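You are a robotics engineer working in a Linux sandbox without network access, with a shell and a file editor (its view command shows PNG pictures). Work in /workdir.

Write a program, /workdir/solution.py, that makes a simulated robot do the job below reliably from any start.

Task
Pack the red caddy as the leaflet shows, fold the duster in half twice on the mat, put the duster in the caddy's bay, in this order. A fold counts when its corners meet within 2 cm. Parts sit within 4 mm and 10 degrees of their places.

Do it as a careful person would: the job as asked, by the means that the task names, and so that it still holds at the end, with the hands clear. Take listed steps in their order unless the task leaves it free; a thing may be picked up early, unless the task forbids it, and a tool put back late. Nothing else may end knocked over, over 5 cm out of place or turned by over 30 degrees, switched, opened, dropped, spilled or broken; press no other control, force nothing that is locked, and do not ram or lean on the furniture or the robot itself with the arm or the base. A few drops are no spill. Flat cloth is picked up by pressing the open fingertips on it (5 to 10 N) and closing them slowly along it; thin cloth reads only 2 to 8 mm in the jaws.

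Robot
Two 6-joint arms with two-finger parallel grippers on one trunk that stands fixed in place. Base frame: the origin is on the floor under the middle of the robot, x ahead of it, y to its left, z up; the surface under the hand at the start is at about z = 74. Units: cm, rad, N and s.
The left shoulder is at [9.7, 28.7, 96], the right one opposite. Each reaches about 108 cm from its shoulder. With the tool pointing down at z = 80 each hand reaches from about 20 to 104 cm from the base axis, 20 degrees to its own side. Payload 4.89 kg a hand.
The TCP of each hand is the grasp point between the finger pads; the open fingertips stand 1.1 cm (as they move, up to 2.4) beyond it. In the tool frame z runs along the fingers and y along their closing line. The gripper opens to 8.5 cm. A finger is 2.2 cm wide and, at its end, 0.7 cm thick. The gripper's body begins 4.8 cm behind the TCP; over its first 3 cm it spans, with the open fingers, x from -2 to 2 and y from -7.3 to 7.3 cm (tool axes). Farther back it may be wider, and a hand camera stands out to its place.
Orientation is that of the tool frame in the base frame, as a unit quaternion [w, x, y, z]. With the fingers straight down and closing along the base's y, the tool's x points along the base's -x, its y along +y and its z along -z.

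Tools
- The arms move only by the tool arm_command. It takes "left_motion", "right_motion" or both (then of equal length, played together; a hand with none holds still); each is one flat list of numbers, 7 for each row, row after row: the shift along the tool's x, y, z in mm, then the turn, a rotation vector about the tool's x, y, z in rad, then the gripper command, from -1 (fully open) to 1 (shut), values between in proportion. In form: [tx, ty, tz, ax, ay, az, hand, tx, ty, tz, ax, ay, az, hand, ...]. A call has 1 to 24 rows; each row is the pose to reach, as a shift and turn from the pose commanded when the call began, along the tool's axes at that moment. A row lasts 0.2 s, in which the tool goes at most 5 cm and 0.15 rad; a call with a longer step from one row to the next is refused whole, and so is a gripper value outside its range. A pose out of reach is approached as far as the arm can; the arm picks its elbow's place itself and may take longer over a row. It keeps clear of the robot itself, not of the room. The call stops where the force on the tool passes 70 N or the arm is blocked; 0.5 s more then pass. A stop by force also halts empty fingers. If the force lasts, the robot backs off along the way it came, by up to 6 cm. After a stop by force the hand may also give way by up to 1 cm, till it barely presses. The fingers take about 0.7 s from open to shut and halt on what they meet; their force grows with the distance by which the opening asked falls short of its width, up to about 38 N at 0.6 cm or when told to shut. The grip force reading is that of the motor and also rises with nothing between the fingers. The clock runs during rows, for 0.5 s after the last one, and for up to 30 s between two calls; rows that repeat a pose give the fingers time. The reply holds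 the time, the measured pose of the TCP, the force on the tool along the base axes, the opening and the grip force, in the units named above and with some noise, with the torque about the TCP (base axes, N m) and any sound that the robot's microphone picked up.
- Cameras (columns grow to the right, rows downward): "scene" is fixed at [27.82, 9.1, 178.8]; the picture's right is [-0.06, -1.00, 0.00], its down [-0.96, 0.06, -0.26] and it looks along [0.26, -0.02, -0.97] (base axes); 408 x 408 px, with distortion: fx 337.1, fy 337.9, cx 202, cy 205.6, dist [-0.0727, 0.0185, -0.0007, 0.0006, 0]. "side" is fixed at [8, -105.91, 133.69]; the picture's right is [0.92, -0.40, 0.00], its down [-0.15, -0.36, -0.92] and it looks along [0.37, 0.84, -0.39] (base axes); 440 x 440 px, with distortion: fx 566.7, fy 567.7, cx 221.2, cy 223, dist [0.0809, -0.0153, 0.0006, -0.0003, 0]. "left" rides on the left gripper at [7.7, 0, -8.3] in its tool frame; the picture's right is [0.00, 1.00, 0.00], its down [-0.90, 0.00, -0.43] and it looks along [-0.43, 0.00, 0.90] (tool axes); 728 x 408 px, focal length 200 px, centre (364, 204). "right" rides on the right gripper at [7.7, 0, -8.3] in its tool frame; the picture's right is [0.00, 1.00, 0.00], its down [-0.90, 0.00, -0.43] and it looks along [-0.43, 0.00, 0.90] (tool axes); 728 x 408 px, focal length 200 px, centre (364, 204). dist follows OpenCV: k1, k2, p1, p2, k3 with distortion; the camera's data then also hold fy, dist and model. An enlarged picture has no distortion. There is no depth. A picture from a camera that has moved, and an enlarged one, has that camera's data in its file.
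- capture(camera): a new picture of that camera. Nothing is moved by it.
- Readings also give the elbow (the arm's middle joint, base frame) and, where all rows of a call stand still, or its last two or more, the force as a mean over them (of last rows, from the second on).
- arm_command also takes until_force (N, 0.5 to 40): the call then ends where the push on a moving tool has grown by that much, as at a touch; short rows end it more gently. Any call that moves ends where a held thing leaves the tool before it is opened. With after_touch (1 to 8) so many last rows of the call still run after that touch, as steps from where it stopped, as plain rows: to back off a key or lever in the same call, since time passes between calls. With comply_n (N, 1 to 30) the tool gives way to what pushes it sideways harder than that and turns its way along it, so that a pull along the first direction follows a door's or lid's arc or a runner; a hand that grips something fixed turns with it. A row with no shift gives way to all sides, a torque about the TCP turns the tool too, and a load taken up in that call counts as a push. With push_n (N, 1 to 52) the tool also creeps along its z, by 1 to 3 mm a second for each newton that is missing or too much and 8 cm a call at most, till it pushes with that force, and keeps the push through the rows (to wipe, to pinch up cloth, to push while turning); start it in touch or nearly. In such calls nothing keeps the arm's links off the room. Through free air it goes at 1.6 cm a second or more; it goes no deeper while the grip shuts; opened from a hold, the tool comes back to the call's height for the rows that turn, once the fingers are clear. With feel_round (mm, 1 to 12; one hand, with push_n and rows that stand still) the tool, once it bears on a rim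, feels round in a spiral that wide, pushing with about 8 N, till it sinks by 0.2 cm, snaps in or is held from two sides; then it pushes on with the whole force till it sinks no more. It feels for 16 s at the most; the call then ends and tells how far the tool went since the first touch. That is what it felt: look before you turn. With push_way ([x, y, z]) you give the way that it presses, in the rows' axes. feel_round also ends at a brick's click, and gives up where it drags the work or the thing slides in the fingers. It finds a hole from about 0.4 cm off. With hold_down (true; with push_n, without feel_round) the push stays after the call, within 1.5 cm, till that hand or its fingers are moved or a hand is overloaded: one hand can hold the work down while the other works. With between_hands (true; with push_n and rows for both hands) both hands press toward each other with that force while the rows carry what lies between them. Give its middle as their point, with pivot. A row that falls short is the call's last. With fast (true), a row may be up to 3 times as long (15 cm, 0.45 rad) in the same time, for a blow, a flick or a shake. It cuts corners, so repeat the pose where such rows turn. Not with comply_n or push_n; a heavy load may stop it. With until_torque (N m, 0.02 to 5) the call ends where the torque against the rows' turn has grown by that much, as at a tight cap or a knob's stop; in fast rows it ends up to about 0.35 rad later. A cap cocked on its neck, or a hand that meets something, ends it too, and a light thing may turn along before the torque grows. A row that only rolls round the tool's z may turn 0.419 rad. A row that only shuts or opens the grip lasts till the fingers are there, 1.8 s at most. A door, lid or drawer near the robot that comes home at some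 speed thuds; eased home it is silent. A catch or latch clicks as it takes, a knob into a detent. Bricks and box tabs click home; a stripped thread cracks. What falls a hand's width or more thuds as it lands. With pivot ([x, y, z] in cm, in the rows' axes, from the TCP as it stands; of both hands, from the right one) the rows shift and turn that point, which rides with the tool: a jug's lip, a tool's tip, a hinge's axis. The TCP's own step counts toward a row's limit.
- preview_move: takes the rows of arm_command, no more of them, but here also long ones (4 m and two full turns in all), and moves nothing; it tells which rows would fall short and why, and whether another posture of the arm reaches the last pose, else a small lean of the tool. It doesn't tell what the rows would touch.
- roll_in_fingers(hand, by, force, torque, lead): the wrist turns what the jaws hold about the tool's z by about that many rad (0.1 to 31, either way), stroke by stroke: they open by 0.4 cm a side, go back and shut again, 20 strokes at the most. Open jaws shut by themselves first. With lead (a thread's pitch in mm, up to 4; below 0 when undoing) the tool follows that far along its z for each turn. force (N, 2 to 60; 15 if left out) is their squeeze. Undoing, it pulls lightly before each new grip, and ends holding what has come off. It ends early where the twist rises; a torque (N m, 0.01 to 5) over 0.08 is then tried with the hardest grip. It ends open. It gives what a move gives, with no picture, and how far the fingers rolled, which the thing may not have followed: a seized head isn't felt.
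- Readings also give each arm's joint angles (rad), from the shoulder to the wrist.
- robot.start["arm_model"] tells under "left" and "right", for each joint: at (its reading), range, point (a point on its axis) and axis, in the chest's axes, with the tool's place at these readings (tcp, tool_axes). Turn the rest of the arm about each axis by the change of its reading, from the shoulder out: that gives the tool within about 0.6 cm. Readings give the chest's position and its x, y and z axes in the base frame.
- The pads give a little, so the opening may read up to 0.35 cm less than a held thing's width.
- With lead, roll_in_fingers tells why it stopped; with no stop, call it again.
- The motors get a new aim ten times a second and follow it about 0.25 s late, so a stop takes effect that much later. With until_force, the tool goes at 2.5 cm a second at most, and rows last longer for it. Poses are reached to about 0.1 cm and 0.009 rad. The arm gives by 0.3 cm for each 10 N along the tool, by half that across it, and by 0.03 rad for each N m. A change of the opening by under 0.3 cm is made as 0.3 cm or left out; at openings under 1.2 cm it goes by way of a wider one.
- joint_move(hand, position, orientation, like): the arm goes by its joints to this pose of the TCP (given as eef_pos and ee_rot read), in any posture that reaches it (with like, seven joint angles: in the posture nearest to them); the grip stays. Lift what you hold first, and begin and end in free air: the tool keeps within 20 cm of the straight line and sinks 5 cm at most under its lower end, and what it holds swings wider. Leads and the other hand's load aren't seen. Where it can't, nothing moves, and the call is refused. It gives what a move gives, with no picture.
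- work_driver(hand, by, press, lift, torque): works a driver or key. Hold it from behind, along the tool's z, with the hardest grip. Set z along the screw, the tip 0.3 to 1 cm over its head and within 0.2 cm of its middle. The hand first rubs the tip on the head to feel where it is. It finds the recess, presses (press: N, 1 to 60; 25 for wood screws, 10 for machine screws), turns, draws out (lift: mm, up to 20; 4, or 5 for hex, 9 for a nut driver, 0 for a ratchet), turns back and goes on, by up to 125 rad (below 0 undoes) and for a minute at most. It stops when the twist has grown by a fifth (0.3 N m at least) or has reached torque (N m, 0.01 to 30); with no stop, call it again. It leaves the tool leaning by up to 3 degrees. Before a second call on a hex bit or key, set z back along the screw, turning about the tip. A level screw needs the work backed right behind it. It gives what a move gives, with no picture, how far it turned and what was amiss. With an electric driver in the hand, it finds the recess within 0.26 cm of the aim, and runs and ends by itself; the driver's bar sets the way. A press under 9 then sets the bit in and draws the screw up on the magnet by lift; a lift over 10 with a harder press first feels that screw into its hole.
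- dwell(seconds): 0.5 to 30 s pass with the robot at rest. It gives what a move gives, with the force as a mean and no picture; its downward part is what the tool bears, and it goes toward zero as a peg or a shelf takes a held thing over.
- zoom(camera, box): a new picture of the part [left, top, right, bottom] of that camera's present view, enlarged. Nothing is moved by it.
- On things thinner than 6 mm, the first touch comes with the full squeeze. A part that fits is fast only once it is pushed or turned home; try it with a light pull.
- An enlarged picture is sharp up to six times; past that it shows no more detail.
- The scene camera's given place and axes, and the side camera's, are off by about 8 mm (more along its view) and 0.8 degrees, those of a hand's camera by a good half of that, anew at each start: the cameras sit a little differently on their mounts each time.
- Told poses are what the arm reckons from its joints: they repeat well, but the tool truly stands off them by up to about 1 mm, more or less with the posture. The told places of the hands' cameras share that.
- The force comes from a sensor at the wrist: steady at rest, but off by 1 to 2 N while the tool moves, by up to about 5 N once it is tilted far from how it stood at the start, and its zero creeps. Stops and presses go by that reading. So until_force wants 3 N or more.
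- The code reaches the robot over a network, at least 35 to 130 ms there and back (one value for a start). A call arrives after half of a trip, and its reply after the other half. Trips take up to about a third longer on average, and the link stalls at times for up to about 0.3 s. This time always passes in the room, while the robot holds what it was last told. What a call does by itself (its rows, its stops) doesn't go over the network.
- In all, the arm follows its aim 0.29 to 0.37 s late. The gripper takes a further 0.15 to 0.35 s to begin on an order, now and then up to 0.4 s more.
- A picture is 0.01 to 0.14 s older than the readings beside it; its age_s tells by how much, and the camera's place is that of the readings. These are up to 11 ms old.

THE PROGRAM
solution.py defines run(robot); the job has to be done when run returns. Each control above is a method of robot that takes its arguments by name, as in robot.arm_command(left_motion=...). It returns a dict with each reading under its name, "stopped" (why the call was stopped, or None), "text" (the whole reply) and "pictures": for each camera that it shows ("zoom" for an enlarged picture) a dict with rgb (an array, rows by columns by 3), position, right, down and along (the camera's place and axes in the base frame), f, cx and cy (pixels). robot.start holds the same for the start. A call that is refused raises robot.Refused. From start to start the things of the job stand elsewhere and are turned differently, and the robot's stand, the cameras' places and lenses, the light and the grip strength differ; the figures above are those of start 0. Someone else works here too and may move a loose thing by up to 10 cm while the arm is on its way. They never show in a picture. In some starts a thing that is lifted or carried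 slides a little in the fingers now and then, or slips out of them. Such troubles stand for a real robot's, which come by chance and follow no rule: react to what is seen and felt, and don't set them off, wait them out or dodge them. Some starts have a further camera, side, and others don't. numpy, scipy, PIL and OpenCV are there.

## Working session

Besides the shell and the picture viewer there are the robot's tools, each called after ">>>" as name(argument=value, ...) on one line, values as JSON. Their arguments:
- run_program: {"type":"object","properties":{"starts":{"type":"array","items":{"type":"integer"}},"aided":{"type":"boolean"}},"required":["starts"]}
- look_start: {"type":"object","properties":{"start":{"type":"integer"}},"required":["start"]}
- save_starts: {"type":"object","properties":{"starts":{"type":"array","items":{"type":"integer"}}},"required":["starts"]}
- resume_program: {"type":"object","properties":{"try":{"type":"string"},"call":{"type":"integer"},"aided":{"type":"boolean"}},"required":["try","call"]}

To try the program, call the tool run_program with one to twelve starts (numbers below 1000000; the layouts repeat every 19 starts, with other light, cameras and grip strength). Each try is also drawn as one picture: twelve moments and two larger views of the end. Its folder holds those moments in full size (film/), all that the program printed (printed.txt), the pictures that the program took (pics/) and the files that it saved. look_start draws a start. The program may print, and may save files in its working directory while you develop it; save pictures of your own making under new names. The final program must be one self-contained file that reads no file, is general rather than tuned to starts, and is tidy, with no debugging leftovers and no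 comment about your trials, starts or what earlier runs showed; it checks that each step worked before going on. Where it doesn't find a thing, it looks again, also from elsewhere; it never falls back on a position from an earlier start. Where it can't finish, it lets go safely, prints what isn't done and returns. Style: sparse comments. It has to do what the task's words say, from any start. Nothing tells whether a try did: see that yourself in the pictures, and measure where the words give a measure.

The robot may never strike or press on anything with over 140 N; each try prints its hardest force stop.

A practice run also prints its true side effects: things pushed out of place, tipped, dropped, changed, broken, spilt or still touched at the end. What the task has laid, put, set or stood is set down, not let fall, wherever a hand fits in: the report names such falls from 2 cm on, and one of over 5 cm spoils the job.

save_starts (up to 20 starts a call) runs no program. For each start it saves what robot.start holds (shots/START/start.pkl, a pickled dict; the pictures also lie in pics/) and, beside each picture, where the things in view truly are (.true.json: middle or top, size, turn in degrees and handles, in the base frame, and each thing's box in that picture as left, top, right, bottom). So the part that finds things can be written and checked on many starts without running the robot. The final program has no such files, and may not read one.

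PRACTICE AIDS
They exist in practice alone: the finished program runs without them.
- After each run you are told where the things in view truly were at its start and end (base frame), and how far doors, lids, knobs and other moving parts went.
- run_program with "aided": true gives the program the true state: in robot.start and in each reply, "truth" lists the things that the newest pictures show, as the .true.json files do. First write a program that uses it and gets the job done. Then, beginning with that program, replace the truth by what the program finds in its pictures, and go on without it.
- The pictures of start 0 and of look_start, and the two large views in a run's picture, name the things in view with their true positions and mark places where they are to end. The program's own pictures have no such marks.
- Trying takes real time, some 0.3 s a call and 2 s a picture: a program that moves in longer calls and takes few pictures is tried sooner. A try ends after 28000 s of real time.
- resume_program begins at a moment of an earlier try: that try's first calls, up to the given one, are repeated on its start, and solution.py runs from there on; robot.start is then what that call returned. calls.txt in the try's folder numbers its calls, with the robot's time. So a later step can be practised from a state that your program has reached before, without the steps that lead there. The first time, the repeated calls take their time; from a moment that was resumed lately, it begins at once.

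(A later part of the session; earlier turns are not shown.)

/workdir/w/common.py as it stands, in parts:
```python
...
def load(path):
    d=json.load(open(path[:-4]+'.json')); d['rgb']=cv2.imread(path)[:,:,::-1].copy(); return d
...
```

```bash
cd /workdir; cat src/outline.py src/motion.py; cat src/e8.py
```

```text
DUSTER_SIDE, CLOTH_LEVEL = 27.6, TABLE + MAT_TOP


def yellow(rgb):
    hsv = cv2.cvtColor(cv2.GaussianBlur(rgb, (0, 0), 0.8), cv2.COLOR_RGB2HSV)
    return ((hsv[..., 0] > 16) & (hsv[..., 0] < 38) & (hsv[..., 1] > 70)).astype(np.uint8)


def flat(angle):
    return heading(angle)[:2]


def leftward(way):
    return np.array([-way[1], way[0]])


class Spot:
    """A point on the duster's edge, with the bearing from it into the cloth."""

    def __init__(self, point, inward):
        self.point, self.inward = np.array(point, float), float(inward)


class Outline:
    """The duster's silhouette, counter-clockwise in even steps."""
    STEP = 0.25

    def __init__(self, points):
        area = cv2.contourArea(points.astype(np.float32), oriented=True)
        points = gaussian_filter1d(points if area > 0 else points[::-1], 1.0, axis=0, mode='wrap')
        closed = np.vstack([points, points[:1]])
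        run = np.r_[0, np.linalg.norm(np.diff(closed, axis=0), axis=1).cumsum()]
        steps = np.arange(0, run[-1], self.STEP)
        self.points = np.stack([np.interp(steps, run, closed[:, i]) for i in (0, 1)], 1)
        moments = cv2.moments(self.points.astype(np.float32))
        self.area, self.centre = abs(area), np.array([moments['m10'], moments['m01']]) / moments['m00']

    def point(self, k, onward=0.0):
        return self.points[(k + np.round(np.divide(onward, self.STEP)).astype(int)) % len(self.points)]

    def nearest(self, point):
        return int(np.linalg.norm(self.points - point, axis=1).argmin())

    def corner(self, k, span=4.0):
        """Inner angle and inward bisector at point k."""
        ahead, behind = self.point(k, span) - self.point(k, 0.5), self.point(k, -span) - self.point(k, -0.5)
        first = np.arctan2(ahead[..., 1], ahead[..., 0])
        angle = (np.arctan2(behind[..., 1], behind[..., 0]) - first) % (2 * np.pi)
        return angle, first + angle / 2

    def spot(self, k, span=3.0):
        return Spot(self.point(k), self.corner(k, span)[1])

    def tips(self, bluntest=2.6):
        index = np.arange(len(self.points))
        bulge = np.linalg.norm(self.points - (self.point(index, 2.0) + self.point(index, -2.0)) / 2, axis=1)
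        bulge[self.corner(index, 2.0)[0] > np.pi] = 0
        peaks = index[(bulge == maximum_filter1d(bulge, 21, mode='wrap')) & (bulge > 0)]
        return [k for k in peaks if self.corner(k)[0] < bluntest]

    def straight(self, k, way, tolerance=0.8):
        """How far the outline runs straight on from point k."""
        for length in np.arange(3, 45, 0.5):
            run = self.point(k, way * np.arange(1, length, 0.5)) - self.point(k, way * 1.0)
            if np.abs(run @ leftward(unit(run[-1]))).max() > tolerance:
                break
        return length - 1

    def ends(self):
        """The two points that lie farthest apart."""
        first = self.nearest(self.points[np.linalg.norm(self.points - self.centre, axis=1).argmax()])
        second = int(np.linalg.norm(self.points - self.points[first], axis=1).argmax())
        return int(np.linalg.norm(self.points - self.points[second], axis=1).argmax()), second

    def quadrangle(self, yaw):
        """Corners of the quadrangle that fits the straight parts, seen along yaw: far left, near left, near right, far right."""
        centre, _, angle = cv2.minAreaRect(self.points.astype(np.float32))
        pose = np.array([*centre, yaw + wrap(np.radians(angle) - yaw, np.pi / 2)])
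        points = local(pose, self.points)
        half, lines = np.abs(points).max(0), []
        for axis, sign in ((0, 1), (1, 1), (0, -1), (1, -1)):
            on = points[(sign * points[:, axis] > 0.3 * half[axis]) & (np.abs(points[:, 1 - axis]) < 0.7 * half[1 - axis])]
            slope, offset = theilslopes(on[:, axis], on[:, 1 - axis], method='joint')[:2] if len(on) > 4 else (0, sign * half[axis])
            lines.append([*np.roll([1, -slope], axis), offset])
        pairs = np.stack([lines, np.roll(lines, -1, 0)], 1)
        return place(pose, np.linalg.solve(pairs[..., :2], pairs[..., 2:])[..., 0])

    def frame(self, yaw):
        """Middle of that quadrangle and its directions ahead and to the left."""
        q = self.quadrangle(yaw)
        return q.mean(0), unit(q[0] + q[3] - q[1] - q[2]), unit(q[0] + q[1] - q[2] - q[3])

    def leaves(self, origin, way):
        """Where a ray from inside leaves the silhouette."""
        offset = self.points - origin
        return self.points[(np.abs(offset @ leftward(way)) + 100 * (offset @ way < 0)).argmin()]
from functools import cached_property, lru_cache
from itertools import product

import numpy as np
import cv2
from scipy.ndimage import gaussian_filter1d, maximum_filter1d
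from scipy.optimize import least_squares
from scipy.spatial.transform import Rotation
from scipy.stats import theilslopes

UP = np.array([0.0, 0.0, 1.0])
FULL_OPEN = 8.5
ARM_LENGTH, WRIST_OFFSET, WRIST_LINK, WRIST_TO_TCP = 81.7, 13.4, 10.0, 24.2


def log(*words):  #DBG
    with open('log.txt', 'a') as file:  #DBG
        print(*words, file=file)  #DBG
  #DBG
  #DBG
class Failed(Exception):
    pass


def unit(v):
    v = np.asarray(v, float)
    return v / max(np.linalg.norm(v), 1e-9)


def norm(v):
    return float(np.linalg.norm(v))


def at(xy, z):
    return np.array([xy[0], xy[1], z], float)


def heading(angle):
    return np.array([np.cos(angle), np.sin(angle), 0.0])


def bearing(v):
    return float(np.arctan2(v[1], v[0]))


def wrap(angle, period=2 * np.pi):
    return (angle + period / 2) % period - period / 2


def turn(rotvec):
    return Rotation.from_rotvec(rotvec).as_matrix()


def rotvec(matrix):
    return Rotation.from_matrix(matrix).as_rotvec()


def tool_down(yaw, lean=0.0):
    """Tool axes with the fingers down; lean > 0 swings them away from the camera's side."""
    return turn(UP * yaw) @ turn([0, -lean, 0]) @ np.diag([-1.0, 1.0, -1.0])


def tip_length(opening):
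    """How far the fingertips stand beyond the TCP."""
    return np.sqrt(5.715 ** 2 - (opening / 2 - 0.5) ** 2) - 3.28


class Arm:
    def __init__(self, rig, name):
        self.rig, self.name = rig, name
        self.width = FULL_OPEN
        self.side = 1 if name == 'left' else -1
        joints = np.array(rig.reply['arm_model'][name]['point'], float)
        self.shoulder = joints[0] + rig.reply['chest position']
        self.sync()

    def read(self, key):
        return np.array(self.rig.reply[f'{self.name}_{key}'], float)

    def measured(self):
        w, x, y, z = self.read('ee_rot')
        return self.read('eef_pos'), Rotation.from_quat([x, y, z, w]).as_matrix()

    def sync(self):
        self.pos, self.rot = self.measured()

    @property
    def opening(self):
        return float(self.read('opening'))

    def radial(self, pos):
        """Bearing of the arm's plane when the wrist is over pos."""
        out = (pos - self.shoulder)[:2]
        return bearing(out) + self.side * np.arcsin(min(1, WRIST_OFFSET / norm(out)))

    def slack(self, pos, rot):
        """Reach to spare at this tool pose."""
        wrist = pos - WRIST_TO_TCP * rot[:, 2]
        across = heading(self.radial(wrist) + np.pi / 2)
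        span = wrist - WRIST_LINK * unit(np.cross(rot[:, 2], across)) - self.shoulder
        return ARM_LENGTH - norm(span - across * (span @ across))

    def within_reach(self, pos, rot, spare=2.0):
        pos = np.array(pos, float)
        for _ in range(80):
            if self.slack(pos, rot) >= spare:
                break
            pos -= at(unit((pos - self.shoulder)[:2]), 0)
        return pos

    def roll(self, pos, rot):
        """Turn of the wrist's last joint from its middle."""
        wrist = pos - WRIST_TO_TCP * rot[:, 2]
        link = unit(np.cross(rot[:, 2], heading(self.radial(wrist) + np.pi / 2)))
        return float(np.arctan2(link @ rot[:, 1], -link @ rot[:, 0]))

    def leaning(self, tip, rot, spare=2.0, most=1.2):
        """The pose that holds the shut fingertips at `tip`, leaned outward as far as the reach asks."""
        axis = heading(self.radial(tip) - np.pi / 2)
        for lean in np.arange(0, most, 0.04):
            leaned = turn(axis * lean) @ rot
            pos = tip - leaned[:, 2] * tip_length(0)
            if self.slack(pos, leaned) >= spare:
                break
        return dict(pos=pos, rot=leaned)

    def hull(self, pos, rot):
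        """Balls (x, y, z, radius) that cover the hand, its camera, the wrist and the forearm."""
        x, y, z = rot.T
        wrist = pos - WRIST_TO_TCP * z
        across = heading(self.radial(wrist) + np.pi / 2)
        knee = wrist - WRIST_LINK * unit(np.cross(z, across))
        cuff = knee + self.side * WRIST_OFFSET * across
        span = cuff - self.shoulder
        rise = np.sqrt(max(41 ** 2 - span @ span / 4, 0))
        elbow = self.shoulder + span * 0.52 + rise * unit(np.cross(span, across))
        rods = [(pos + 1.5 * z, pos - 4 * z, 2.0), (pos - 7 * z - 3.5 * y, pos - 7 * z + 3.5 * y, 2.7),
                (pos - 9 * z, wrist - 2 * z, 4.4), (pos + 7.7 * x - 9.5 * z, pos + 4 * x - 13 * z, 2.7),
                (wrist, knee, 4.5), (knee, cuff, 5.5), (cuff, elbow, 5.5)]
        return np.array([[*(a + (b - a) * t), radius] for a, b, radius in rods
                         for t in np.linspace(0, 1, int(norm(b - a) / radius) + 2)])

    def rows(self, poses):
        out = []
        for pos, rot, width in poses:
            out += [*(10 * self.rot.T @ (pos - self.pos)), *rotvec(self.rot.T @ rot),
                    np.clip(1 - 2 * width / FULL_OPEN, -1, 1)]
        return [round(float(v), 5) for v in out]

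    def line(self, pos=None, rot=None, width=None, step=4.5, count=None, start=None):
        p0, r0, w0 = start or (self.pos, self.rot, self.width)
        p1 = p0 if pos is None else np.asarray(pos, float)
        r1 = r0 if rot is None else rot
        w1 = w0 if width is None else width
        roll = 0.0
        if norm(rotvec(r0.T @ r1)) > 1.5:
            roll = self.roll(p1, r1) - self.roll(p0, r0)
        swing = rotvec(r0.T @ r1 @ turn(-UP * roll))
        count = max(count or 1, int(np.ceil(max(norm(p1 - p0) / step, (norm(swing) + abs(roll)) / 0.145))))
        return [(p0 + (p1 - p0) * t, r0 @ turn(swing * t) @ turn(UP * roll * t), w0 + (w1 - w0) * t)
                for t in np.arange(1, count + 1) / count]

    def play(self, poses, **options):
        return self.rig.play({self: poses}, **options)

    def path(self, *legs):
        poses = []
        for leg in legs:
            poses += self.line(**leg, start=poses[-1] if poses else None)
        return poses

    def follow(self, *legs, **options):
        return self.play(self.path(*legs), **options)

    def move(self, pos=None, rot=None, width=None, step=4.5, count=None, hold=0, **options):
        poses = self.line(pos, rot, width, step, count)
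        return self.play(poses + poses[-1:] * hold, **options)


class Rig:
    def __init__(self, robot):
        self.robot = robot
        self.reply = robot.start
        self.left, self.right = Arm(self, 'left'), Arm(self, 'right')

    def clearance(self, left, right):
        a, b = self.left.hull(*left[:2]), self.right.hull(*right[:2])
        return float((np.linalg.norm(a[:, None, :3] - b[:, :3], axis=2) - a[:, None, 3] - b[:, 3]).min())

    def in_step(self, legs):
        """Poses for several arms that pass each of their legs at the same time."""
        plans = {arm: [] for arm in legs}
        for stage in zip(*legs.values()):
            starts = [poses[-1] if poses else None for poses in plans.values()]
            count = max(len(arm.line(**leg, start=start)) for arm, leg, start in zip(legs, stage, starts))
            for arm, leg, start in zip(legs, stage, starts):
                plans[arm] += arm.line(**{**leg, 'count': count}, start=start)
        return plans

    def together(self, legs, **options):
        return self.play(self.in_step(legs), **options)

    def play(self, plans, **options):
        length = max(map(len, plans.values()))
        plans = {arm: poses + poses[-1:] * (length - len(poses)) for arm, poses in plans.items()}
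        for first in range(0, length, 24):
            chunk = {arm: poses[first:first + 24] for arm, poses in plans.items()}
            motions = {f'{arm.name}_motion': arm.rows(poses) for arm, poses in chunk.items()}
            self.reply = self.robot.arm_command(**motions, **options)
            stopped = self.reply['stopped']
            for arm, poses in chunk.items():
                arm.pos, arm.rot, arm.width = poses[-1]
                if norm(arm.read('eef_pos') - arm.pos) > 0.8 and norm(arm.read('contact_force')) < 10:
                    stopped = stopped or 'short of its aim'
            if stopped or 'push_n' in options:
                for arm in chunk:
                    arm.sync()
            if stopped:
                return stopped
        return None

_play=Rig.play
def play(self,plans,**kw):
    r=_play(self,plans,**kw)
    if r and 'until_force' not in kw and getattr(self,'loud',0):
        import re,traceback
        log('   STOP',[f.name for f in traceback.extract_stack()[-5:-1]],r[:80],re.findall(r'(?:left|right) hand out of reach[^\n]*',self.reply['text']))
    return r
Rig.play=play
def cycle(job,d,near):
    L,R=d.arms; hands=d.hands; job.frame=None
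    middles=d.spread_out(near)
    c=job.corners(); l=local(d.site,c)
    names={i:('T' if l[i,0]>0 else 'B')+('b' if l[i,1]>0 else 'a') for i in range(4)}
    if len(set(names.values()))<4: log('BAD NAMES'); names=dict(enumerate(('Ta','Tb','Ba','Bb')))
    ix={n:i for i,n in names.items()}; way,on=d.first_way,d.second_way
    log('middles',[(round(norm(m-c[ix['T'+e],:2]),1),round(norm(m-c[ix['B'+e],:2]),1)) for m,e in zip(middles,'ba')],'held',np.sign(local(d.site,d.held)[0]))
    job.frame=(d.site[:2],-on,-way,names); d.held=None
    if not d.fold_once(middles): return log('FAIL fold_once')
    o=d.look(); job.show(f'FOLD1 {o.area:.0f}')
    if not 330<o.area<440: return
    q=o.quadrangle(bearing(way)); spots={'a':(q[1],unit(on-way)),'b':(q[2],unit(-on-way))}
    def peek(e): job.keep('f1'+e,d.peek(*spots[e]),names=names,spot=spots[e],outline=o.points)
    peek('a'); peek('b')
    for k in range(3):
        c=job.corners(); err={e:(c[ix['B'+e]]-c[ix['T'+e]])[:2] for e in 'ab'}
        if max(map(norm,err.values()))<1.0 or max(map(norm,err.values()))>6: break
        e=max('ab',key=lambda e:err[e]@spots[e][1]+0.3*norm(err[e])); T=c[ix['T'+e],:2]; sg=1 if e=='a' else -1
        if err[e]@way>0.7 and err[e]@way>abs(err[e]@on): p=T+9*way-sg*3*on; shift=way*(err[e]@way)
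        else: p=T-2.3*spots[e][1]; shift=err[e]
        hands.slide(R,p,shift); job.show(f' nudged {e} at {((p-T)@-on).round(1),((p-T)@-way).round(1)} by {(shift@-on).round(1),(shift@-way).round(1)}'.replace('np.float64',''))
        peek(e)
    o=d.look(); job.show(f'TIDY1 {o.area:.0f}')
    if job.spread()[1]>2.2: return
    if not d.fold_again(o): return log('FAIL fold_again')
    o=d.look(); job.show(f'FOLD2 {o.area:.0f}')
    if o.area>260: return
    spot=(o.quadrangle(bearing(way))[2],unit(-on-way))
    job.keep('f2',d.peek(*spot),names=names,spot=spot,outline=o.points)
    for k in range(2):
        c=job.corners()[:,:2]; err=(c[ix['Ba']]+c[ix['Ta']]-c[ix['Bb']]-c[ix['Tb']])/2
        if not 0.6<norm(err)<4: break
        hands.slide(R,c[ix['Tb']]-2.3*spot[1],err); job.show(f' nudged by {(err@-on).round(1),(err@-way).round(1)}'.replace('np.float64',''))
        job.keep('f2',d.peek(*spot),names=names,spot=spot,outline=o.points)
    o=d.look(); job.show(f'TIDY2 {o.area:.0f}')
    if not d.put_in_bay(o): return log('FAIL bay')
    bay=place(job.caddy,BAY_PLACE); job.frame=(bay,flat(job.caddy[2]+np.pi/2),flat(job.caddy[2]),names)
    o=d.look(bay); job.show(f'BAY {o.area:.0f}')
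    spot=(o.quadrangle(job.caddy[2])[0],flat(job.caddy[2]+np.pi/4))
    job.keep('bay',d.peek(*spot),names=names,spot=spot,outline=o.points)
    return bay
def run(robot):
    if robot.start['clock']>5: job=from_truth(robot)
    else: job=Job(robot); job.stand_aside(job.rig.left); job.pack_caddy(); log('PACKED',job.rig.reply['clock'])
    job.rig.loud=1
    d=Duster(job); d.hands.park()
    job.scene.fix=calibrate_on_mat([job.scene.close_up(place(job.mat,block((0,0),(22,24),74,76))).picture],job.mat)
    near=place(job.mat,(10,30))
    for k in range(CYCLES):
        try: near=cycle(job,d,near)
        except Failed as e: log('FAILED',e); break
CYCLES=1
```

```bash
cd /workdir; cat src/e9.py; echo ------; cat src/e11.py; echo ------; cat src/e13.py; echo -----; cat src/e14.py; echo ----; cat w/p.py; cat w/see3.sh; cat w/build.sh; nproc
```

```text
def tidy(job,d,o,ix,names,stagger,rounds=4):
    L,R=d.arms; hands=d.hands; way,on=d.first_way,d.second_way
    q=o.quadrangle(bearing(way)); spots={R:Spot(q[1],bearing(way-on)),L:Spot(q[2],bearing(on+way))}; end={R:'a',L:'b'}
    for k in range(rounds+1):
        for a,v in zip(spots,d.peek(spots)): job.keep('f1'+end[a],v,names=names,spot=(spots[a].point,-flat(spots[a].inward)),outline=o.points)
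        c=job.corners()[:,:2]; err={a:c[ix['B'+e]]+stagger*way+a.side*0.2*on-c[ix['T'+e]] for a,e in end.items()}
        if (k and max(map(norm,err.values()))<1.2) or max(map(norm,err.values()))>6.5 or k==rounds: break
        hands.slide({a:(c[ix['T'+e]]+2.5*flat(spots[a].inward),err[a]) for a,e in end.items()}); job.show(' slid')
def fold2(job,d,outline,inset=0.25,lean=0.4,width=5.6,cwidth=5.6,regrip=None,press=0.25,order='both',cinset=0.2,clean=0.35):
    hands=d.hands; left,right=d.arms
    middle, way, onward = outline.frame(bearing(d.first_way))
    hem, crease = outline.leaves(middle, -way), outline.leaves(middle, way)
    def aim(arm, edge, inset, lean):
        out = arm.side * way
        return hands.aim(arm, edge - out * (inset + 1.1 * np.cos(lean)), bearing(onward), width if arm is right else cwidth, out, lean=lean)
    hands.hover({left: aim(left, crease, cinset, clean), right: aim(right, hem, 0, lean)}, 3)
    seen = d.hem_seen(hem, way); log('hem',round((seen-hem)@way,2))
    hands.touch({left: aim(left, crease, cinset, clean), right: aim(right, seen, inset, lean)}, 3)
    def pic(tag): job.keep(tag,job.hand_camera.close_up(block(hands.tip(right),(5,5),hands.tip(right)[2]-1,hands.tip(right)[2]+3)))
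    job.show(' touched'); job.keep('x',d.cameras[left].close_up(block(middle,(12,12),74,77)))
    for arms in {'HC':([right],[left]),'CH':([left],[right]),'both':(d.arms,)}[order]:
        hands.gather(arms, press=press); job.show(f' gathered {[a.opening for a in d.arms]}'); 
    pic('gathered')
    if regrip:
        eased = right.pos + regrip[0] * UP
        right.follow(dict(pos=eased), dict(width=regrip[1]), dict(pos=eased - at(regrip[2] * way, 0), step=0.4), dict(count=2))
        right.move(width=0); job.show(f' regripped {right.opening}'); pic('regripped')
    hands.lay_doubled(onward)
def run(robot):
    job=from_truth(robot); job.hand_camera.fix=np.array(FIX); d=Duster(job); way,on=d.first_way,d.second_way
    d.hands.park()
    job.scene.fix=calibrate_on_mat([job.scene.close_up(place(job.mat,block((0,0),(22,24),74,76))).picture],job.mat)
    ix={n:i for i,n in NAMES.items()}; job.frame=(d.site[:2],-on,-way,NAMES); job.show('start')
    o=d.look(); tidy(job,d,o,ix,NAMES,STAGGER); o=d.look(); job.show(f'TIDY {o.area:.0f}')
    m,w,on2=o.frame(bearing(way)); L,R=d.arms; hands=d.hands
    def creasepic(tag):
        hands.hover({L:hands.aim(L,o.leaves(m,w)+1.0*w,bearing(on2),8.0,w,lean=0.5)},3); L.move(hold=1)
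        job.keep(tag,d.cameras[L].close_up(block(o.leaves(m,w),(11,11),74,77)))
    if IRON:
        creasepic('touched')
        for s in (-10.3,-3.5,3.5,10.3):
            hands.touch({L:hands.aim(L,o.leaves(m+s*on2,w)-IRON*w,bearing(on2),3.0,w)},3); L.follow(dict(pos=L.pos-0.3*UP),dict(count=3))
        L.move(L.pos+3*UP); job.show('ironed'); creasepic('touched'); o=d.look()
    if PUSH:
        m,w,on2=o.frame(bearing(way)); hem=o.leaves(m,-w); R=d.arms[1]
        R.move(at(hem,84),d.hands.aim(R,hem,bearing(on2),5.6,-w)['rot'])
        d.hands.slide({R:(hem+1.3*w,PUSH*w)},5.6); job.show('pushed')
        if RETIDY is not None: tidy(job,d,o,ix,NAMES,RETIDY); o=d.look()
    fold2(job,d,o,**P); o=d.look(); job.show(f'FOLD2 {o.area:.0f}')
    d.peek({d.arms[1]:Spot(o.quadrangle(bearing(way))[2],bearing(on+way))})
------

def grip_hem(job,d,outline,inset=-0.15,lean=0.6,width=5.2,press=0.25,push=1.8):
    hands=d.hands; R=d.arms[1]
    middle, way, onward = outline.frame(bearing(d.first_way))
    hem = outline.leaves(middle, -way)
    def aim(edge, inset, lean): return hands.aim(R, edge + way * (inset + 1.1 * np.cos(lean)), bearing(onward), width, -way, lean=lean)
    def pic(tag): job.keep(tag,job.hand_camera.close_up(block(hands.tip(R),(5,5),hands.tip(R)[2]-2,hands.tip(R)[2]+2)))
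    if push:
        hands.hover({R:aim(hem,0,0)},8)
        hands.slide({R:(hem+1.3*way,push*way)},5.6); job.show('pushed')
    hands.hover({R: aim(hem, 0, lean)}, 3)
    seen = d.hem_seen(hem, way); log('hem',round((seen-hem)@way,2))
    hands.touch({R: aim(seen, inset, lean)}, 3); pic('touched')
    hands.gather([R], press=press); job.show(f' gathered {R.opening}')
    tip=hands.tip(R)[:2]
    R.follow(dict(**R.leaning(at(tip+2*way,80.5),R.rot,1.0),step=1.5))
    return way,onward,R.rot
def rel4(job,ix):
    c=job.corners(); H=job.duster.hands.tip(job.rig.right); m=c.mean(0); u=unit(m-H)
    if abs(u[2])>0.7: w=-at(job.duster.first_way,0); w=unit(w-u*(w@u))
    else: w=at(leftward(u[:2]),0)*np.sign(leftward(u[:2])@-job.duster.first_way)
    return ' '.join(f"{n}({(c[i]-m)@u:.1f},{(c[i]-m)@w:.1f},{(c[i]-m)@np.cross(u,w):.1f})" for n,i in sorted(ix.items()))+f' {job.spread()[-1]}'
def relay(job,d,ix,way,onward,rot,unlean=0.6,top=21,run=4,shake=None,tiltend=0.7,drop=17,sign=1,skew=0,step=1.5):
    hands=d.hands; R=d.arms[1]
    up=turn(at(onward,0)*unlean*np.sign(np.cross(at(onward,0),at(way,0))[2])*-1)@rot
    go=sign*flat(bearing(onward)+skew); over=np.cross(UP,at(go,0))
    def leg(xy,h,tilt,step,**k): return dict(**R.leaning(at(xy,CLOTH_LEVEL+h),turn(over*tilt)@up,1.0),step=step,**k)
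    end=d.site[:2]+(drop/2-1)*go; start=end-(drop+run)*go
    R.follow(leg((hands.tip(R)[:2]+d.site[:2])/2,top*0.7,0,1.5),leg(d.site[:2],top,0,1.5),leg(start,top,0,2.5),dict(count=2))
    if shake is not None:
        v=shake[0]*onward+shake[1]*way
        R.follow(*[leg(start+s*v,top+3+s*shake[2],0,14) for s in (1,-1,1,-1,1,-1,1,-1,0,0,0,0,0)],fast=True)
    log('   hang',rel4(job,ix))
    R.follow(leg(start,drop+1.5,0,step),leg((start+end)/2,drop/2+1.2,tiltend*0.45,step),leg(end,1.6,tiltend,step))
    log('   laid',rel4(job,ix),R.opening)
def run(robot):
    job=from_truth(robot); job.hand_camera.fix=np.array(FIX); job.duster=d=Duster(job); way,on=d.first_way,d.second_way
    d.hands.park()
    job.scene.fix=calibrate_on_mat([job.scene.close_up(place(job.mat,block((0,0),(22,24),74,76))).picture],job.mat)
    ix={n:i for i,n in NAMES.items()}; job.frame=(d.site[:2],-on,-way,NAMES); job.show('start')
    o=d.look()
    if STAGGER is not None: tidy(job,d,o,ix,NAMES,STAGGER); o=d.look(); job.show(f'TIDY {o.area:.0f}')
    g=grip_hem(job,d,o,**P)
    for v in VAR: log(v); relay(job,d,ix,*g,**v)
    d.hands.release([d.arms[1]],2.4)
    o=d.look(); job.show(f'FOLD2 {o.area:.0f}')
    job.keep('end',job.scene.close_up(block(o.centre,(14,14),74,75)))
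------

def tidy2(job,d,ix,stagger=0.0,slack=0.15,rounds=3,good=0.6):
    way,on=d.first_way,d.second_way; end={d.arms[1]:'a',d.arms[0]:'b'}
    for k in range(rounds):
        c=job.corners()[:,:2]; err={a:c[ix['B'+e]]+stagger*way+a.side*slack*on-c[ix['T'+e]] for a,e in end.items()}
        if max(map(norm,err.values()))<good or max(map(norm,err.values()))>7: break
        d.hands.slide({a:(c[ix['T'+e]]+2.5*unit(way+a.side*on),err[a]) for a,e in end.items()}); job.show(' slid')
def ridge_fold(job,d,ix,o,lean=0.6,inset=0.8,cinset=0.6,width=6.5,press=1.0,order='both',cw=4.5,cheight=0.5,cin=0.3,clean=0.35,stagger=0,slack=0.15):
    hands=d.hands; L,R=d.arms
    m,way,on=o.frame(bearing(d.first_way)); edge={R:o.leaves(m,-way),L:o.leaves(m,way)}
    def aim(arm,inset,lean,width):
        out=arm.side*way
        return hands.aim(arm,edge[arm]-out*(inset+1.1*np.cos(lean)),bearing(on),width,out,lean=lean)
    def pics(tag):
        for a in d.arms: job.keep(tag,d.cameras[a].close_up(block(edge[a],(6,6),74,78)))
    hands.touch({R:aim(R,inset,lean,width),L:aim(L,cinset,lean,width)},6)
    for arms in {'HC':([R],[L]),'CH':([L],[R]),'both':(d.arms,)}[order]:
        job.rig.together({a:[dict(pos=a.pos-press*UP)]+[dict(pos=a.pos-press*UP-a.rot[:,2]*(tip_length(w)-tip_length(width)),width=w) for w in np.linspace(width,1.0,9)[1:]]+[dict(count=3)] for a in arms})
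        job.show(f' gathered {[a.read("contact_force")[2].round() for a in d.arms]}')
    job.rig.together({a:[dict(pos=a.pos+(press+0.5)*UP,step=0.5),dict(width=3.0,count=2),dict(count=2),dict(pos=a.pos+6*UP,step=1.5)] for a in d.arms}); job.show(' released'); pics('touched')
    hands.park(); tidy2(job,d,ix,stagger,slack); o=d.look(); job.keep('end',job.scene.close_up(block(o.centre,(16,16),74,75)))
    m2=o.frame(bearing(d.first_way))[0]; edge={a:o.leaves(m,a.side*way) for a in d.arms}
    aims={a:aim(a,cin,clean,cw) for a in d.arms}
    hands.hover(aims,6); pics('touched')
    job.rig.together({a:[dict(pos=k['pos']+cheight*UP,step=1.2),dict(pos=k['pos']+cheight*UP-k['rot'][:,2]*(tip_length(0)-tip_length(cw)),width=0,count=6)] for a,k in aims.items()})
    job.show(f' clamped {[a.opening for a in d.arms]}')
    hands.lay_doubled(on)
def run(robot):
    job=from_truth(robot); job.hand_camera.fix=np.array(FIX); job.duster=d=Duster(job); way,on=d.first_way,d.second_way
    d.hands.park()
    job.scene.fix=calibrate_on_mat([job.scene.close_up(place(job.mat,block((0,0),(22,24),74,76))).picture],job.mat)
    ix={n:i for i,n in NAMES.items()}; job.frame=(d.site[:2],-on,-way,NAMES); job.show('start')
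    tidy2(job,d,ix,rounds=1); o=d.look(); job.show(f'TIDY {o.area:.0f}')
    ridge_fold(job,d,ix,o,**P); o=d.look(); job.show(f'FOLD2 {o.area:.0f}')
    job.keep('end',job.scene.close_up(block(o.centre,(14,14),74,75)))
-----

def corner_trial(job,d,ix,ang,width,inner,side,tiltc,press,lean=0.0,shift=1.0):
    """closing direction = on turned by ang toward the hem; inner finger `inner` inside B's tip, `side` inward across"""
    hands=d.hands; R=d.arms[1]; way,on=d.first_way,d.second_way
    c=job.corners(); tip=c[ix['Ba'],:2]; out=np.cos(ang)*on-np.sin(ang)*way; across=np.cos(ang)*way+np.sin(ang)*on
    p=tip-out*(inner-width/2)+side*across
    aim=hands.aim(R,p,bearing(out),width,-across,lean=lean)
    piv=aim['pos']+aim['rot'][:,2]*tip_length(width)
    aim['rot']=turn(np.cross(UP,at(out,0))*tiltc)@aim['rot']; aim['pos']=piv-aim['rot'][:,2]*tip_length(width)+UP*width/2*tiltc
    hands.touch({R:aim},4); p0=R.pos-press*UP
    ws=np.linspace(width,0,8)[1:]
    R.follow(dict(pos=p0),*[dict(pos=p0-R.rot[:,2]*(tip_length(w)-tip_length(width))-at(out,0)*shift*(width-w)/2-UP*tiltc*(width-w)/2,width=w) for w in ws],dict(count=3))
    f=R.read('contact_force')[2]
    job.keep('touched',job.hand_camera.close_up(block(hands.tip(R),(4,4),74.5,78)))
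    R.follow(dict(pos=R.pos+4*UP-at(on,0)*1.0,step=1.3),dict(count=2)); c=job.corners(); t=hands.tip(R)
    log(f'ang {ang} w {width} in {inner} side {side} tilt {tiltc} press {press} lean {lean} F {f:.0f} open {R.opening}',*[n+str(np.array([(c[ix[n]]-t)[:2]@out,(c[ix[n]]-t)[:2]@across,(c[ix[n]]-t)[2]]).round(1)) for n in ('Ta','Ba')])
    R.follow(dict(pos=R.pos-3.3*UP+at(on,0)*1.8,step=1.0),dict(width=3.0,count=2),dict(count=2),dict(pos=R.pos-3.3*UP+at(on,0)*7,step=1.0),dict(pos=R.pos+at(on,0)*7))
    job.show('   put')
    c=job.corners()[:,:2]; k=unit(on-way)
    hands.slide({R:(c[ix['Ta']]-1.8*k,np.clip(c[ix['Ba']]-c[ix['Ta']]-0.3*on,-4,4))}); job.show('   restored')
def run(robot):
    job=from_truth(robot); job.hand_camera.fix=np.array(FIX); job.duster=d=Duster(job); way,on=d.first_way,d.second_way
    d.hands.park()
    ix={n:i for i,n in NAMES.items()}; job.frame=(d.site[:2],-on,-way,NAMES); job.show('start')
    tidy2(job,d,ix,rounds=1); d.hands.park([d.arms[0]])
    for v in VAR: corner_trial(job,d,ix,*v)
----
NAMES={0:'Tb',1:'Bb',2:'Ba',3:'Ta'}; FIX=[-0.009,0.002,0.002,-0.125,-0.041,-0.364]
STAGGER=0.8; P=dict(width=5.2,cwidth=5.2,lean=0.6,inset=-0.1,order='HC',cinset=-0.8,clean=0.5)
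cd /workdir; d=$(ls -d runs/* | tail -1); cut -c1-170 $d/log.txt
python3 - <<E
import cv2,pickle,numpy as np
R=pickle.load(open('$d/rec.pkl','rb'))
ims=[cv2.imdecode(r['pic']['png'],1)[...,::-1] for r in R if r['tag'] in '${1:-touched hang end}'.split()]
ims=[i[:,110:620] if i.shape[1]>600 else i for i in ims]
ims=[cv2.resize(i,(i.shape[1]*${2:-260}//i.shape[0],${2:-260}),interpolation=cv2.INTER_AREA) for i in ims]; n=${3:-99}
rows=[np.hstack(ims[i:i+n]) for i in range(0,len(ims),n)]; W=max(r.shape[1] for r in rows)
cv2.imwrite("w/a.png",np.vstack([np.pad(r,((0,0),(0,W-r.shape[1]),(0,0))) for r in rows]))
E
cd /workdir; cat src/motion.py src/view.py src/edges.py src/things.py src/mat.py src/pack.py src/outline.py src/cloth.py src/fold.py src/job.py "$@" > solution.py; python -c "import solution"
2
```

```bash
cd /workdir; ls runs | tail -30 | tr '\n' ' '; cat runs/047_start13/log.txt | tail -50; cat shots/7/pics/000_scene.true.json | python3 -c "import json,sys; d=json.load(sys.stdin); print([t for t in (d if isinstance(d,list) else d.get('things',d)) if 'duster' in str(t)])"
```

```text
035_start7 036_start7 037_start7 038_start7 039_start7 040_start7 041_start7 042_start7 043_start7 044_start7 045_start13 046_start13 047_start13 048_start13 049_start13 050_start13 051_start13 052_start13 053_start13 054_start13 055_start13 056_start13 057_start13 058_start13 059_start13 060_start13 061_start13 062_start13 063_start13 064_start13 round 1 area 216 t 263.6 [[85.7, 31.3, 75.3], [90.9, 24.9, 74.2], [88.4, 19.4, 77.6], [97.4, 33.9, 74.1]] 0.29 [6.9, 8.3, 11.1, 12.0, 12.4, 17.4]
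  fetch
   pinch left 0.0 5.5 2.2 w 0.54 [(2, [4.7, 1.2, -0.8])]
round 2 area 285 t 288.9 [[74.3, -0.1, 74.8], [69.0, -12.4, 74.6], [59.7, -18.7, 75.8], [79.1, -6.2, 74.6]] 0.37 [7.8, 11.3, 11.9, 13.4, 23.1, 23.7]
  single
   pinch left 0.0 3.2 1.1 w 0.0 [(0, [-0.8, 1.6, 2.3])]
   pinch left 1.6 3.4 1.1 w 0.31 [(0, [-1.5, -0.7, 2.4])]
round 3 area 196 t 335.4 [[66.1, -19.0, 76.3], [72.9, -5.7, 75.1], [80.2, -7.1, 76.1], [68.7, -21.3, 76.1]] 0.27 [3.5, 7.5, 15.0, 16.2, 18.3, 18.5]
  single
   pinch left 0.0 3.2 1.1 w 0.2 [(2, [0.4, -0.1, -1.1])]
round 4 area 328 t 369.0 [[80.9, 7.9, 74.6], [73.3, 0.0, 77.1], [64.2, -21.0, 77.7], [77.0, -2.6, 74.7]] 0.44 [5.1, 11.2, 11.2, 22.6, 22.9, 33.5]
  kite
   pinch right 0.0 3.2 1.1 w 0.27 [(2, [2.1, 0.0, -2.6])]
   pinch left 0.0 3.2 1.1 w 0.2 [(0, [0.4, 0.0, 0.1])]
   taut 32.7 way -1 [0.2, 0.27]
round 5 area 333 t 413.5 [[64.1, 9.5, 75.5], [68.7, -2.0, 74.6], [64.1, -27.3, 74.9], [82.0, -9.9, 74.6]] 0.45 [12.4, 15.5, 25.0, 25.7, 26.4, 36.8]
  triangle
   slid 4.3 t 430.4 [[67.9, 9.0, 75.5], [68.8, -2.0, 74.6], [65.9, -26.8, 74.1], [86.2, -10.3, 74.6]] 0.53 [11.1, 19.3, 25.0, 26.2, 26.6, 35.9]
   pinch right 0.0 3.2 1.1 w 0.27 [(3, [0.1, -0.0, -0.0])]
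   pinch left 0.0 3.2 1.1 w 0.2 [(0, [0.3, -0.0, -0.6])]
   taut 24.2 way 1 [0.2, 0.27]
round 6 area 741 t 482.6 [[87.0, 4.1, 75.9], [61.4, 5.4, 75.4], [60.8, -21.9, 74.6], [87.3, -20.6, 74.6]] 0.96 [24.7, 25.6, 26.5, 27.3, 36.7, 36.9]
   corner gap 1.0 angle 1.76 square -0.02 off 0.1
   corner gap 0.7 angle 1.51 square -0.02 off 0.0
   widths 27.3 27.2
middles [(11.7, 13.9), (13.0, 13.6)] held 1.0
   ridge [0.37, 0.44]
   hang t506 Ba(-14.1,12.3,5.5) Bb(12.7,11.0,4.1) Ta(-11.2,12.1,6.0) Tb(15.3,12.0,8.5) [2.9, 5.2]
   laid [0.37, 0.41] t510 Ba(-14.2,6.3,0.8) Bb(13.3,7.6,0.1) Ta(-11.7,5.7,0.5) Tb(15.3,4.0,0.4) [2.6, 4.2]
FOLD1 371 t517 Ba(-14.1,6.4,0.9) Bb(13.3,7.6,0.1) Ta(-11.6,5.8,0.5) Tb(15.2,4.0,0.7) [2.6, 4.1]
 nudged a at ((1.6), (-1.6)) by ((-2.5), (0.6)) t534 Ba(-14.3,6.4,0.4) Bb(13.3,7.6,0.1) Ta(-14.0,6.5,0.4) Tb(12.5,7.3,1.0) [0.3, 1.2]
TIDY1 357 t540 Ba(-14.3,6.4,0.4) Bb(13.3,7.6,0.1) Ta(-14.0,6.5,0.4) Tb(12.5,7.3,1.0) [0.3, 1.2]
   pushed hem 0.1 clear 6.3 t553 Ba(-14.3,6.4,0.2) Bb(13.3,7.6,0.1) Ta(-13.6,4.7,0.3) Tb(12.0,7.0,0.9) [1.7, 1.8]
   gripped [0.31, 0.37] t576 Ba(-11.6,7.8,0.4) Bb(9.8,9.2,0.1) Ta(-10.6,4.9,0.3) Tb(8.0,7.8,1.1) [2.4, 3.0]
   hang t581 Ba(10.9,5.9,4.9) Bb(11.4,6.2,5.3) Ta(10.1,3.2,6.0) Tb(14.0,5.5,7.0) 4.6
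   laid [0.31, 0.31] t585 Ba(6.3,6.2,0.1) Bb(5.9,6.9,0.1) Ta(4.5,2.7,0.5) Tb(4.4,5.5,1.6) 4.5
FOLD2 202 t592 Ba(6.2,6.2,0.1) Bb(5.9,6.9,0.1) Ta(4.5,2.7,0.4) Tb(4.6,5.7,1.4) 4.5
 nudged by ((0.1), (-1.9)) t604 Ba(6.4,5.5,0.1) Bb(6.2,5.8,0.1) Ta(4.5,2.5,0.3) Tb(5.1,4.4,1.5) 3.8
 nudged by ((-0.2), (-1.1)) t614 Ba(6.4,5.4,0.1) Bb(6.1,5.8,0.1) Ta(4.5,2.5,0.3) Tb(5.4,4.0,1.3) 3.7
TIDY2 197 t621 Ba(6.4,5.4,0.1) Bb(6.1,5.8,0.1) Ta(4.5,2.5,0.3) Tb(5.4,4.0,1.3) 3.7
   carry 1.19
BAY 192 t646 Ba(5.9,6.2,0.0) Bb(5.6,6.6,0.0) Ta(4.0,2.9,0.6) Tb(3.6,6.1,1.6) 4.1
[{'name': 'duster', 'centre': [77.4, 34.6, 76.0], 'corners': [[72.9, 29.0, 74.1], [79.4, 26.4, 75.6], [85.8, 39.1, 76.2], [71.0, 41.2, 75.4]], 'top_z': 79.6, 'own_corners': [[70.3, 40.4, 75.8], [75.2, 34.4, 74.3], [72.9, 29.0, 74.1], [83.1, 41.6, 74.1]], 'lies_open': 0.24, 'box': [35, 164, 89, 209]}]
```

```bash
cd /workdir; cat src/e10.py; for r in 050 051 052 053 054 055 056 057 058; do echo "== $r"; tail -n 7 runs/${r}_start13/log.txt | cut -c1-160; done
```

```text
def fold2h(job,d,outline,inset=-0.15,lean=0.6,width=5.2,press=0.25,unlean=0.6,top=21,run=4,shake=0,push=1.8,tiltend=0.7,drop=17):
    hands=d.hands; R=d.arms[1]
    middle, way, onward = outline.frame(bearing(d.first_way))
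    hem = outline.leaves(middle, -way)
    def aim(edge, inset, lean): return hands.aim(R, edge + way * (inset + 1.1 * np.cos(lean)), bearing(onward), width, -way, lean=lean)
    def pic(tag): job.keep(tag,job.hand_camera.close_up(block(hands.tip(R),(5,5),hands.tip(R)[2]-2,hands.tip(R)[2]+2)))
    if push:
        hands.hover({R:aim(hem,0,0)},8)
        hands.slide({R:(hem+1.3*way,push*way)},5.6); job.show('pushed')
    hands.hover({R: aim(hem, 0, lean)}, 3)
    seen = d.hem_seen(hem, way); log('hem',round((seen-hem)@way,2))
    hands.touch({R: aim(seen, inset, lean)}, 3); pic('touched')
    hands.gather([R], press=press); job.show(f' gathered {R.opening}'); pic('gathered')
    tip,rot=hands.tip(R)[:2],R.rot; over=np.cross(UP,at(onward,0))
    up=turn(at(onward,0)*unlean*np.sign(np.cross(at(onward,0),at(way,0))[2])*-1)@rot
    def leg(xy,h,tilt,step,rot=up,**k): return dict(**R.leaning(at(xy,CLOTH_LEVEL+h),turn(over*tilt)@rot,1.0),step=step,**k)
    side=-way*(6.9*(1-unlean/0.7))
    end=d.site[:2]+(drop/2-1)*onward+side; start=end-(drop+run)*onward
    R.follow(leg(tip+2*way,6,0,1.5,rot),leg(tip+6*way,top,0,1.5),leg(start,top,0,2.5),dict(count=2))
    if shake: R.follow(*[leg(start+s*onward,top,0,14) for s in (shake,shake,-shake,-shake,shake,shake,0,0,0,0,0)],fast=True)
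    job.show(f'   hang tilt {tilt(R.rot):.2f} tip {((hands.tip(R)[:2]-d.site[:2])@np.array([-onward,-way]).T).round(1)}')
    job.keep('hang',Camera(job.rig,'side').close_up(block(start,(10,10),74,96)))
    R.follow(leg(start,drop+1.5,0,1.5),leg((start+end)/2,drop/2+1.2,tiltend*0.45,1.5),leg(end,1.6,tiltend,1.5))
    job.show(f'   laid {R.opening}')
    hands.release([R],2.4)
def run(robot):
    job=from_truth(robot); job.hand_camera.fix=np.array(FIX); d=Duster(job); way,on=d.first_way,d.second_way
    d.hands.park()
    job.scene.fix=calibrate_on_mat([job.scene.close_up(place(job.mat,block((0,0),(22,24),74,76))).picture],job.mat)
    ix={n:i for i,n in NAMES.items()}; job.frame=(d.site[:2],-on,-way,NAMES); job.show('start')
    o=d.look()
    if STAGGER is not None: tidy(job,d,o,ix,NAMES,STAGGER); o=d.look(); job.show(f'TIDY {o.area:.0f}')
    fold2h(job,d,o,**P); o=d.look(); job.show(f'FOLD2 {o.area:.0f}')
    job.keep('end',job.scene.close_up(block(o.centre,(14,14),74,75)))
    c=job.corners().mean(0)[:2]; k=o.nearest(c+2*unit(c-o.centre))
    job.keep('end',d.peek({d.arms[1]:Spot(o.point(k),bearing(o.centre-c))})[0])
== 050
TIDY 359 t540 Ba(-14.3,6.4,0.2) Bb(13.3,7.6,0.1) Ta(-14.1,5.6,0.3) Tb(13.2,6.9,0.8) [0.8, 1.0]
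hem 0.3
 gathered [0.31, 0.27] t561 Ba(-12.9,6.2,1.2) Bb(11.3,8.2,0.1) Ta(-12.1,3.7,0.7) Tb(10.5,6.7,0.8) [1.8, 2.6]
 regripped 0.27 t565 Ba(-12.9,6.2,1.2) Bb(11.4,8.3,0.1) Ta(-11.8,3.9,0.5) Tb(10.6,6.8,0.8) [1.8, 2.7]
   hang t570 Ba(9.9,5.4,3.4) Bb(11.5,5.2,3.5) Ta(10.5,3.5,4.8) Tb(13.1,4.7,4.5) 3.4
   laid [0.31, 0.27] t574 Ba(7.8,6.0,0.1) Bb(7.7,5.9,0.3) Ta(5.2,3.0,0.4) Tb(6.6,5.3,1.2) 4.0
FOLD2 198 t579 Ba(7.8,6.0,0.1) Bb(7.8,5.9,0.3) Ta(5.2,3.1,0.4) Tb(6.6,5.4,1.2) 3.9
== 051
hem 0.3
 touched t552 Ba(-14.3,6.4,0.2) Bb(13.3,7.6,0.1) Ta(-13.9,5.4,0.3) Tb(13.2,6.9,0.8) [1.0, 1.0]
 gathered [5.2, 0.37] t556 Ba(-13.3,7.1,0.2) Bb(11.4,8.7,0.1) Ta(-12.9,6.2,0.3) Tb(11.2,8.1,0.7) [0.8, 1.0]
 gathered [0.31, 0.37] t564 Ba(-13.2,6.5,0.7) Bb(11.5,8.3,0.1) Ta(-12.4,4.4,0.5) Tb(11.0,6.4,0.8) [2.1, 2.2]
   hang t569 Ba(10.1,5.6,3.4) Bb(12.2,5.0,3.6) Ta(10.0,3.5,4.8) Tb(13.8,3.3,4.3) 4.4
   laid [0.31, 0.31] t573 Ba(7.5,6.2,0.1) Bb(7.6,5.9,0.2) Ta(5.6,3.5,0.6) Tb(7.0,4.6,1.6) 3.4
FOLD2 191 t578 Ba(7.5,6.2,0.1) Bb(7.6,5.9,0.2) Ta(5.6,3.5,0.6) Tb(7.1,4.7,1.6) 3.4
== 052
hem 0.35
 touched t550 Ba(-14.2,6.4,0.2) Bb(13.3,7.6,0.1) Ta(-14.0,5.4,0.3) Tb(13.2,7.1,0.7) [0.8, 1.1]
 gathered [5.2, 0.31] t554 Ba(-13.2,7.1,0.2) Bb(11.2,8.8,0.1) Ta(-12.8,6.2,0.3) Tb(11.5,8.2,0.7) [0.9, 1.1]
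 gathered [0.51, 0.31] t558 Ba(-13.3,6.8,0.3) Bb(11.2,7.4,0.1) Ta(-12.7,4.9,0.3) Tb(11.4,6.2,0.7) [1.4, 1.9]
   hang t562 Ba(9.5,6.6,3.3) Bb(11.9,4.8,3.3) Ta(10.2,4.4,4.1) Tb(13.2,3.7,3.6) 4.6
   laid [0.27, 0.27] t567 Ba(7.4,6.7,0.1) Bb(7.8,5.4,0.5) Ta(6.2,4.5,0.8) Tb(7.5,4.4,2.0) 3.0
FOLD2 194 t571 Ba(7.4,6.7,0.1) Bb(7.8,5.4,0.5) Ta(6.2,4.5,0.8) Tb(7.5,4.7,2.0) 2.8
== 053
hem 1.9
 touched t608 Ba(-13.8,6.6,0.1) Bb(13.3,7.5,0.1) Ta(-16.5,5.7,0.1) Tb(8.3,12.4,0.4) [2.8, 7.0]
 gathered [5.24, 0.37] t613 Ba(-13.9,6.5,0.2) Bb(13.2,7.6,0.1) Ta(-14.8,7.4,0.1) Tb(5.5,13.6,0.3) [1.3, 9.8]
 gathered [0.0, 0.37] t625 Ba(-14.0,6.4,0.2) Bb(13.1,7.6,0.1) Ta(-14.9,7.3,0.1) Tb(5.4,13.6,0.3) [1.3, 9.8]
   hang t630 Ba(-12.6,7.9,0.1) Bb(13.1,7.6,0.1) Ta(10.0,9.4,5.7) Tb(6.3,12.4,5.2) [4.8, 6.7]
   laid [0.0, 0.27] t634 Ba(-13.4,7.0,0.9) Bb(13.1,7.6,0.1) Ta(2.5,7.5,1.2) Tb(1.1,12.5,0.1) [5.3, 10.6]
FOLD2 208 t641 Ba(-13.4,6.9,1.0) Bb(13.1,7.6,0.1) Ta(2.6,7.6,1.0) Tb(1.1,12.5,0.1) [5.3, 10.5]
== 054
hem 0.25
 touched t598 Ba(-14.2,6.4,0.2) Bb(13.3,7.6,0.1) Ta(-13.4,5.5,0.3) Tb(12.5,7.4,0.8) [1.1, 1.2]
 gathered [5.2, 0.27] t605 Ba(-13.3,7.2,0.2) Bb(11.1,9.0,0.1) Ta(-12.8,6.0,0.3) Tb(10.5,8.9,0.7) [0.9, 1.3]
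 gathered [0.0, 0.27] t609 Ba(-13.2,7.1,0.2) Bb(11.1,9.0,0.1) Ta(-12.8,6.0,0.3) Tb(10.5,8.9,0.7) [0.9, 1.2]
   hang t610 Ba(-12.2,7.8,0.2) Bb(11.0,9.1,0.1) Ta(-11.7,6.6,0.3) Tb(9.7,9.1,0.6) [1.2, 1.4]
   laid [0.0, 0.2] t617 Ba(6.5,11.6,0.4) Bb(7.5,10.2,1.3) Ta(6.6,9.7,1.1) Tb(5.5,10.3,1.2) 2.0
FOLD2 180 t621 Ba(6.6,11.6,0.4) Bb(7.6,10.2,1.2) Ta(6.7,9.7,1.1) Tb(5.8,10.3,1.3) 2.0
== 055
 slid t534 Ba(-14.3,6.4,0.1) Bb(13.3,7.6,0.1) Ta(-14.0,6.2,0.3) Tb(12.9,7.8,0.8) [0.4, 0.8]
TIDY 354 t541 Ba(-14.3,6.4,0.1) Bb(13.3,7.6,0.1) Ta(-14.0,6.2,0.3) Tb(12.9,7.8,0.8) [0.4, 0.8]
hem 0.3
 gathered 0.17 t558 Ba(-14.0,6.6,0.1) Bb(12.9,7.8,0.1) Ta(-13.4,6.4,0.3) Tb(11.6,8.6,0.7) [0.7, 1.7]
   hang tilt 0.08 tip [13.5  0.9] t563 Ba(-2.8,-4.1,0.5) Bb(12.8,7.8,0.1) Ta(11.3,5.9,10.3) Tb(13.1,8.0,10.6) [2.7, 10.5]
   laid 0.14 t569 Ba(-2.8,-4.2,0.3) Bb(12.9,7.8,0.1) Ta(3.4,1.4,0.2) Tb(2.4,7.5,1.9) [6.4, 8.3]
FOLD2 215 t575 Ba(-2.8,-4.2,0.3) Bb(12.9,7.8,0.1) Ta(3.4,1.4,0.2) Tb(2.3,7.6,2.0) [6.6, 8.3]
== 056
TIDY 356 t541 Ba(-14.3,6.4,0.1) Bb(13.3,7.6,0.1) Ta(-13.9,6.2,0.3) Tb(12.9,8.0,0.8) [0.5, 0.9]
pushed t551 Ba(-14.3,6.4,0.1) Bb(13.3,7.6,0.1) Ta(-13.6,5.9,0.3) Tb(12.7,8.0,0.7) [0.8, 0.9]
hem 0.25
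 gathered 0.31 t562 Ba(-13.3,7.1,0.1) Bb(11.7,8.5,0.1) Ta(-12.7,6.6,0.3) Tb(11.4,8.7,0.7) [0.7, 0.8]
   hang tilt 0.08 tip [13.5  0.9] t567 Ba(12.4,9.4,10.6) Bb(13.2,8.4,10.1) Ta(12.4,7.1,10.5) Tb(14.7,8.3,10.6) 2.6
   laid 0.27 t572 Ba(2.5,8.0,0.1) Bb(3.5,7.0,0.6) Ta(3.3,6.2,0.2) Tb(3.4,6.8,1.4) 2.0
FOLD2 193 t579 Ba(2.5,8.0,0.1) Bb(3.5,7.0,0.6) Ta(3.4,6.1,0.3) Tb(3.4,6.8,1.4) 2.1
== 057
{'skew': -0.5}
   hang Ba(-1.0,-0.5,1.6) Bb(-1.7,3.3,1.9) Ta(1.4,-5.6,-0.5) Tb(1.3,2.7,-2.9) 9.7
   laid Ba(-1.2,-0.1,0.4) Bb(-1.3,4.0,0.4) Ta(-0.0,-5.2,-0.2) Tb(2.4,1.4,-0.5) 9.4 0.17
{}
   hang Ba(-1.1,-0.5,1.7) Bb(-1.7,3.9,2.0) Ta(1.0,-5.6,-0.9) Tb(1.8,2.2,-2.8) 10.3
   laid Ba(-2.4,-0.3,0.6) Bb(-0.4,3.3,0.4) Ta(1.1,-6.0,0.1) Tb(1.6,3.0,-1.0) 9.4 0.17
FOLD2 190 t713 Ba(1.8,2.5,0.1) Bb(2.5,6.5,0.1) Ta(6.9,-1.8,0.1) Tb(4.9,6.9,1.3) 9.4
== 058
hem 0.55
 touched t599 Ba(-14.2,6.4,0.1) Bb(13.3,7.6,0.1) Ta(-13.6,6.1,0.3) Tb(12.7,8.1,0.8) [0.8, 1.1]
 gathered [5.24, 0.0] t607 Ba(-14.2,6.4,0.1) Bb(13.2,7.7,0.1) Ta(-13.6,6.1,0.3) Tb(12.6,8.2,0.7) [0.8, 1.0]
 gathered [0.88, 0.0] t616 Ba(-13.9,5.4,0.2) Bb(13.3,7.6,0.1) Ta(-13.2,4.4,0.3) Tb(12.8,7.7,0.7) [0.8, 1.2]
   hang t617 Ba(-13.8,5.3,0.2) Bb(13.3,7.5,0.1) Ta(-13.0,4.2,0.3) Tb(12.7,7.4,0.7) [0.9, 1.3]
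   laid [0.0, 0.03] t624 Ba(-13.8,5.3,0.2) Bb(13.3,7.5,0.1) Ta(-13.0,4.2,0.3) Tb(12.7,7.5,0.7) [0.8, 1.3]
FOLD2 334 t628 Ba(-13.8,5.3,0.3) Bb(13.3,7.5,0.1) Ta(-13.4,3.9,0.3) Tb(12.7,7.4,0.7) [0.9, 1.5]
```

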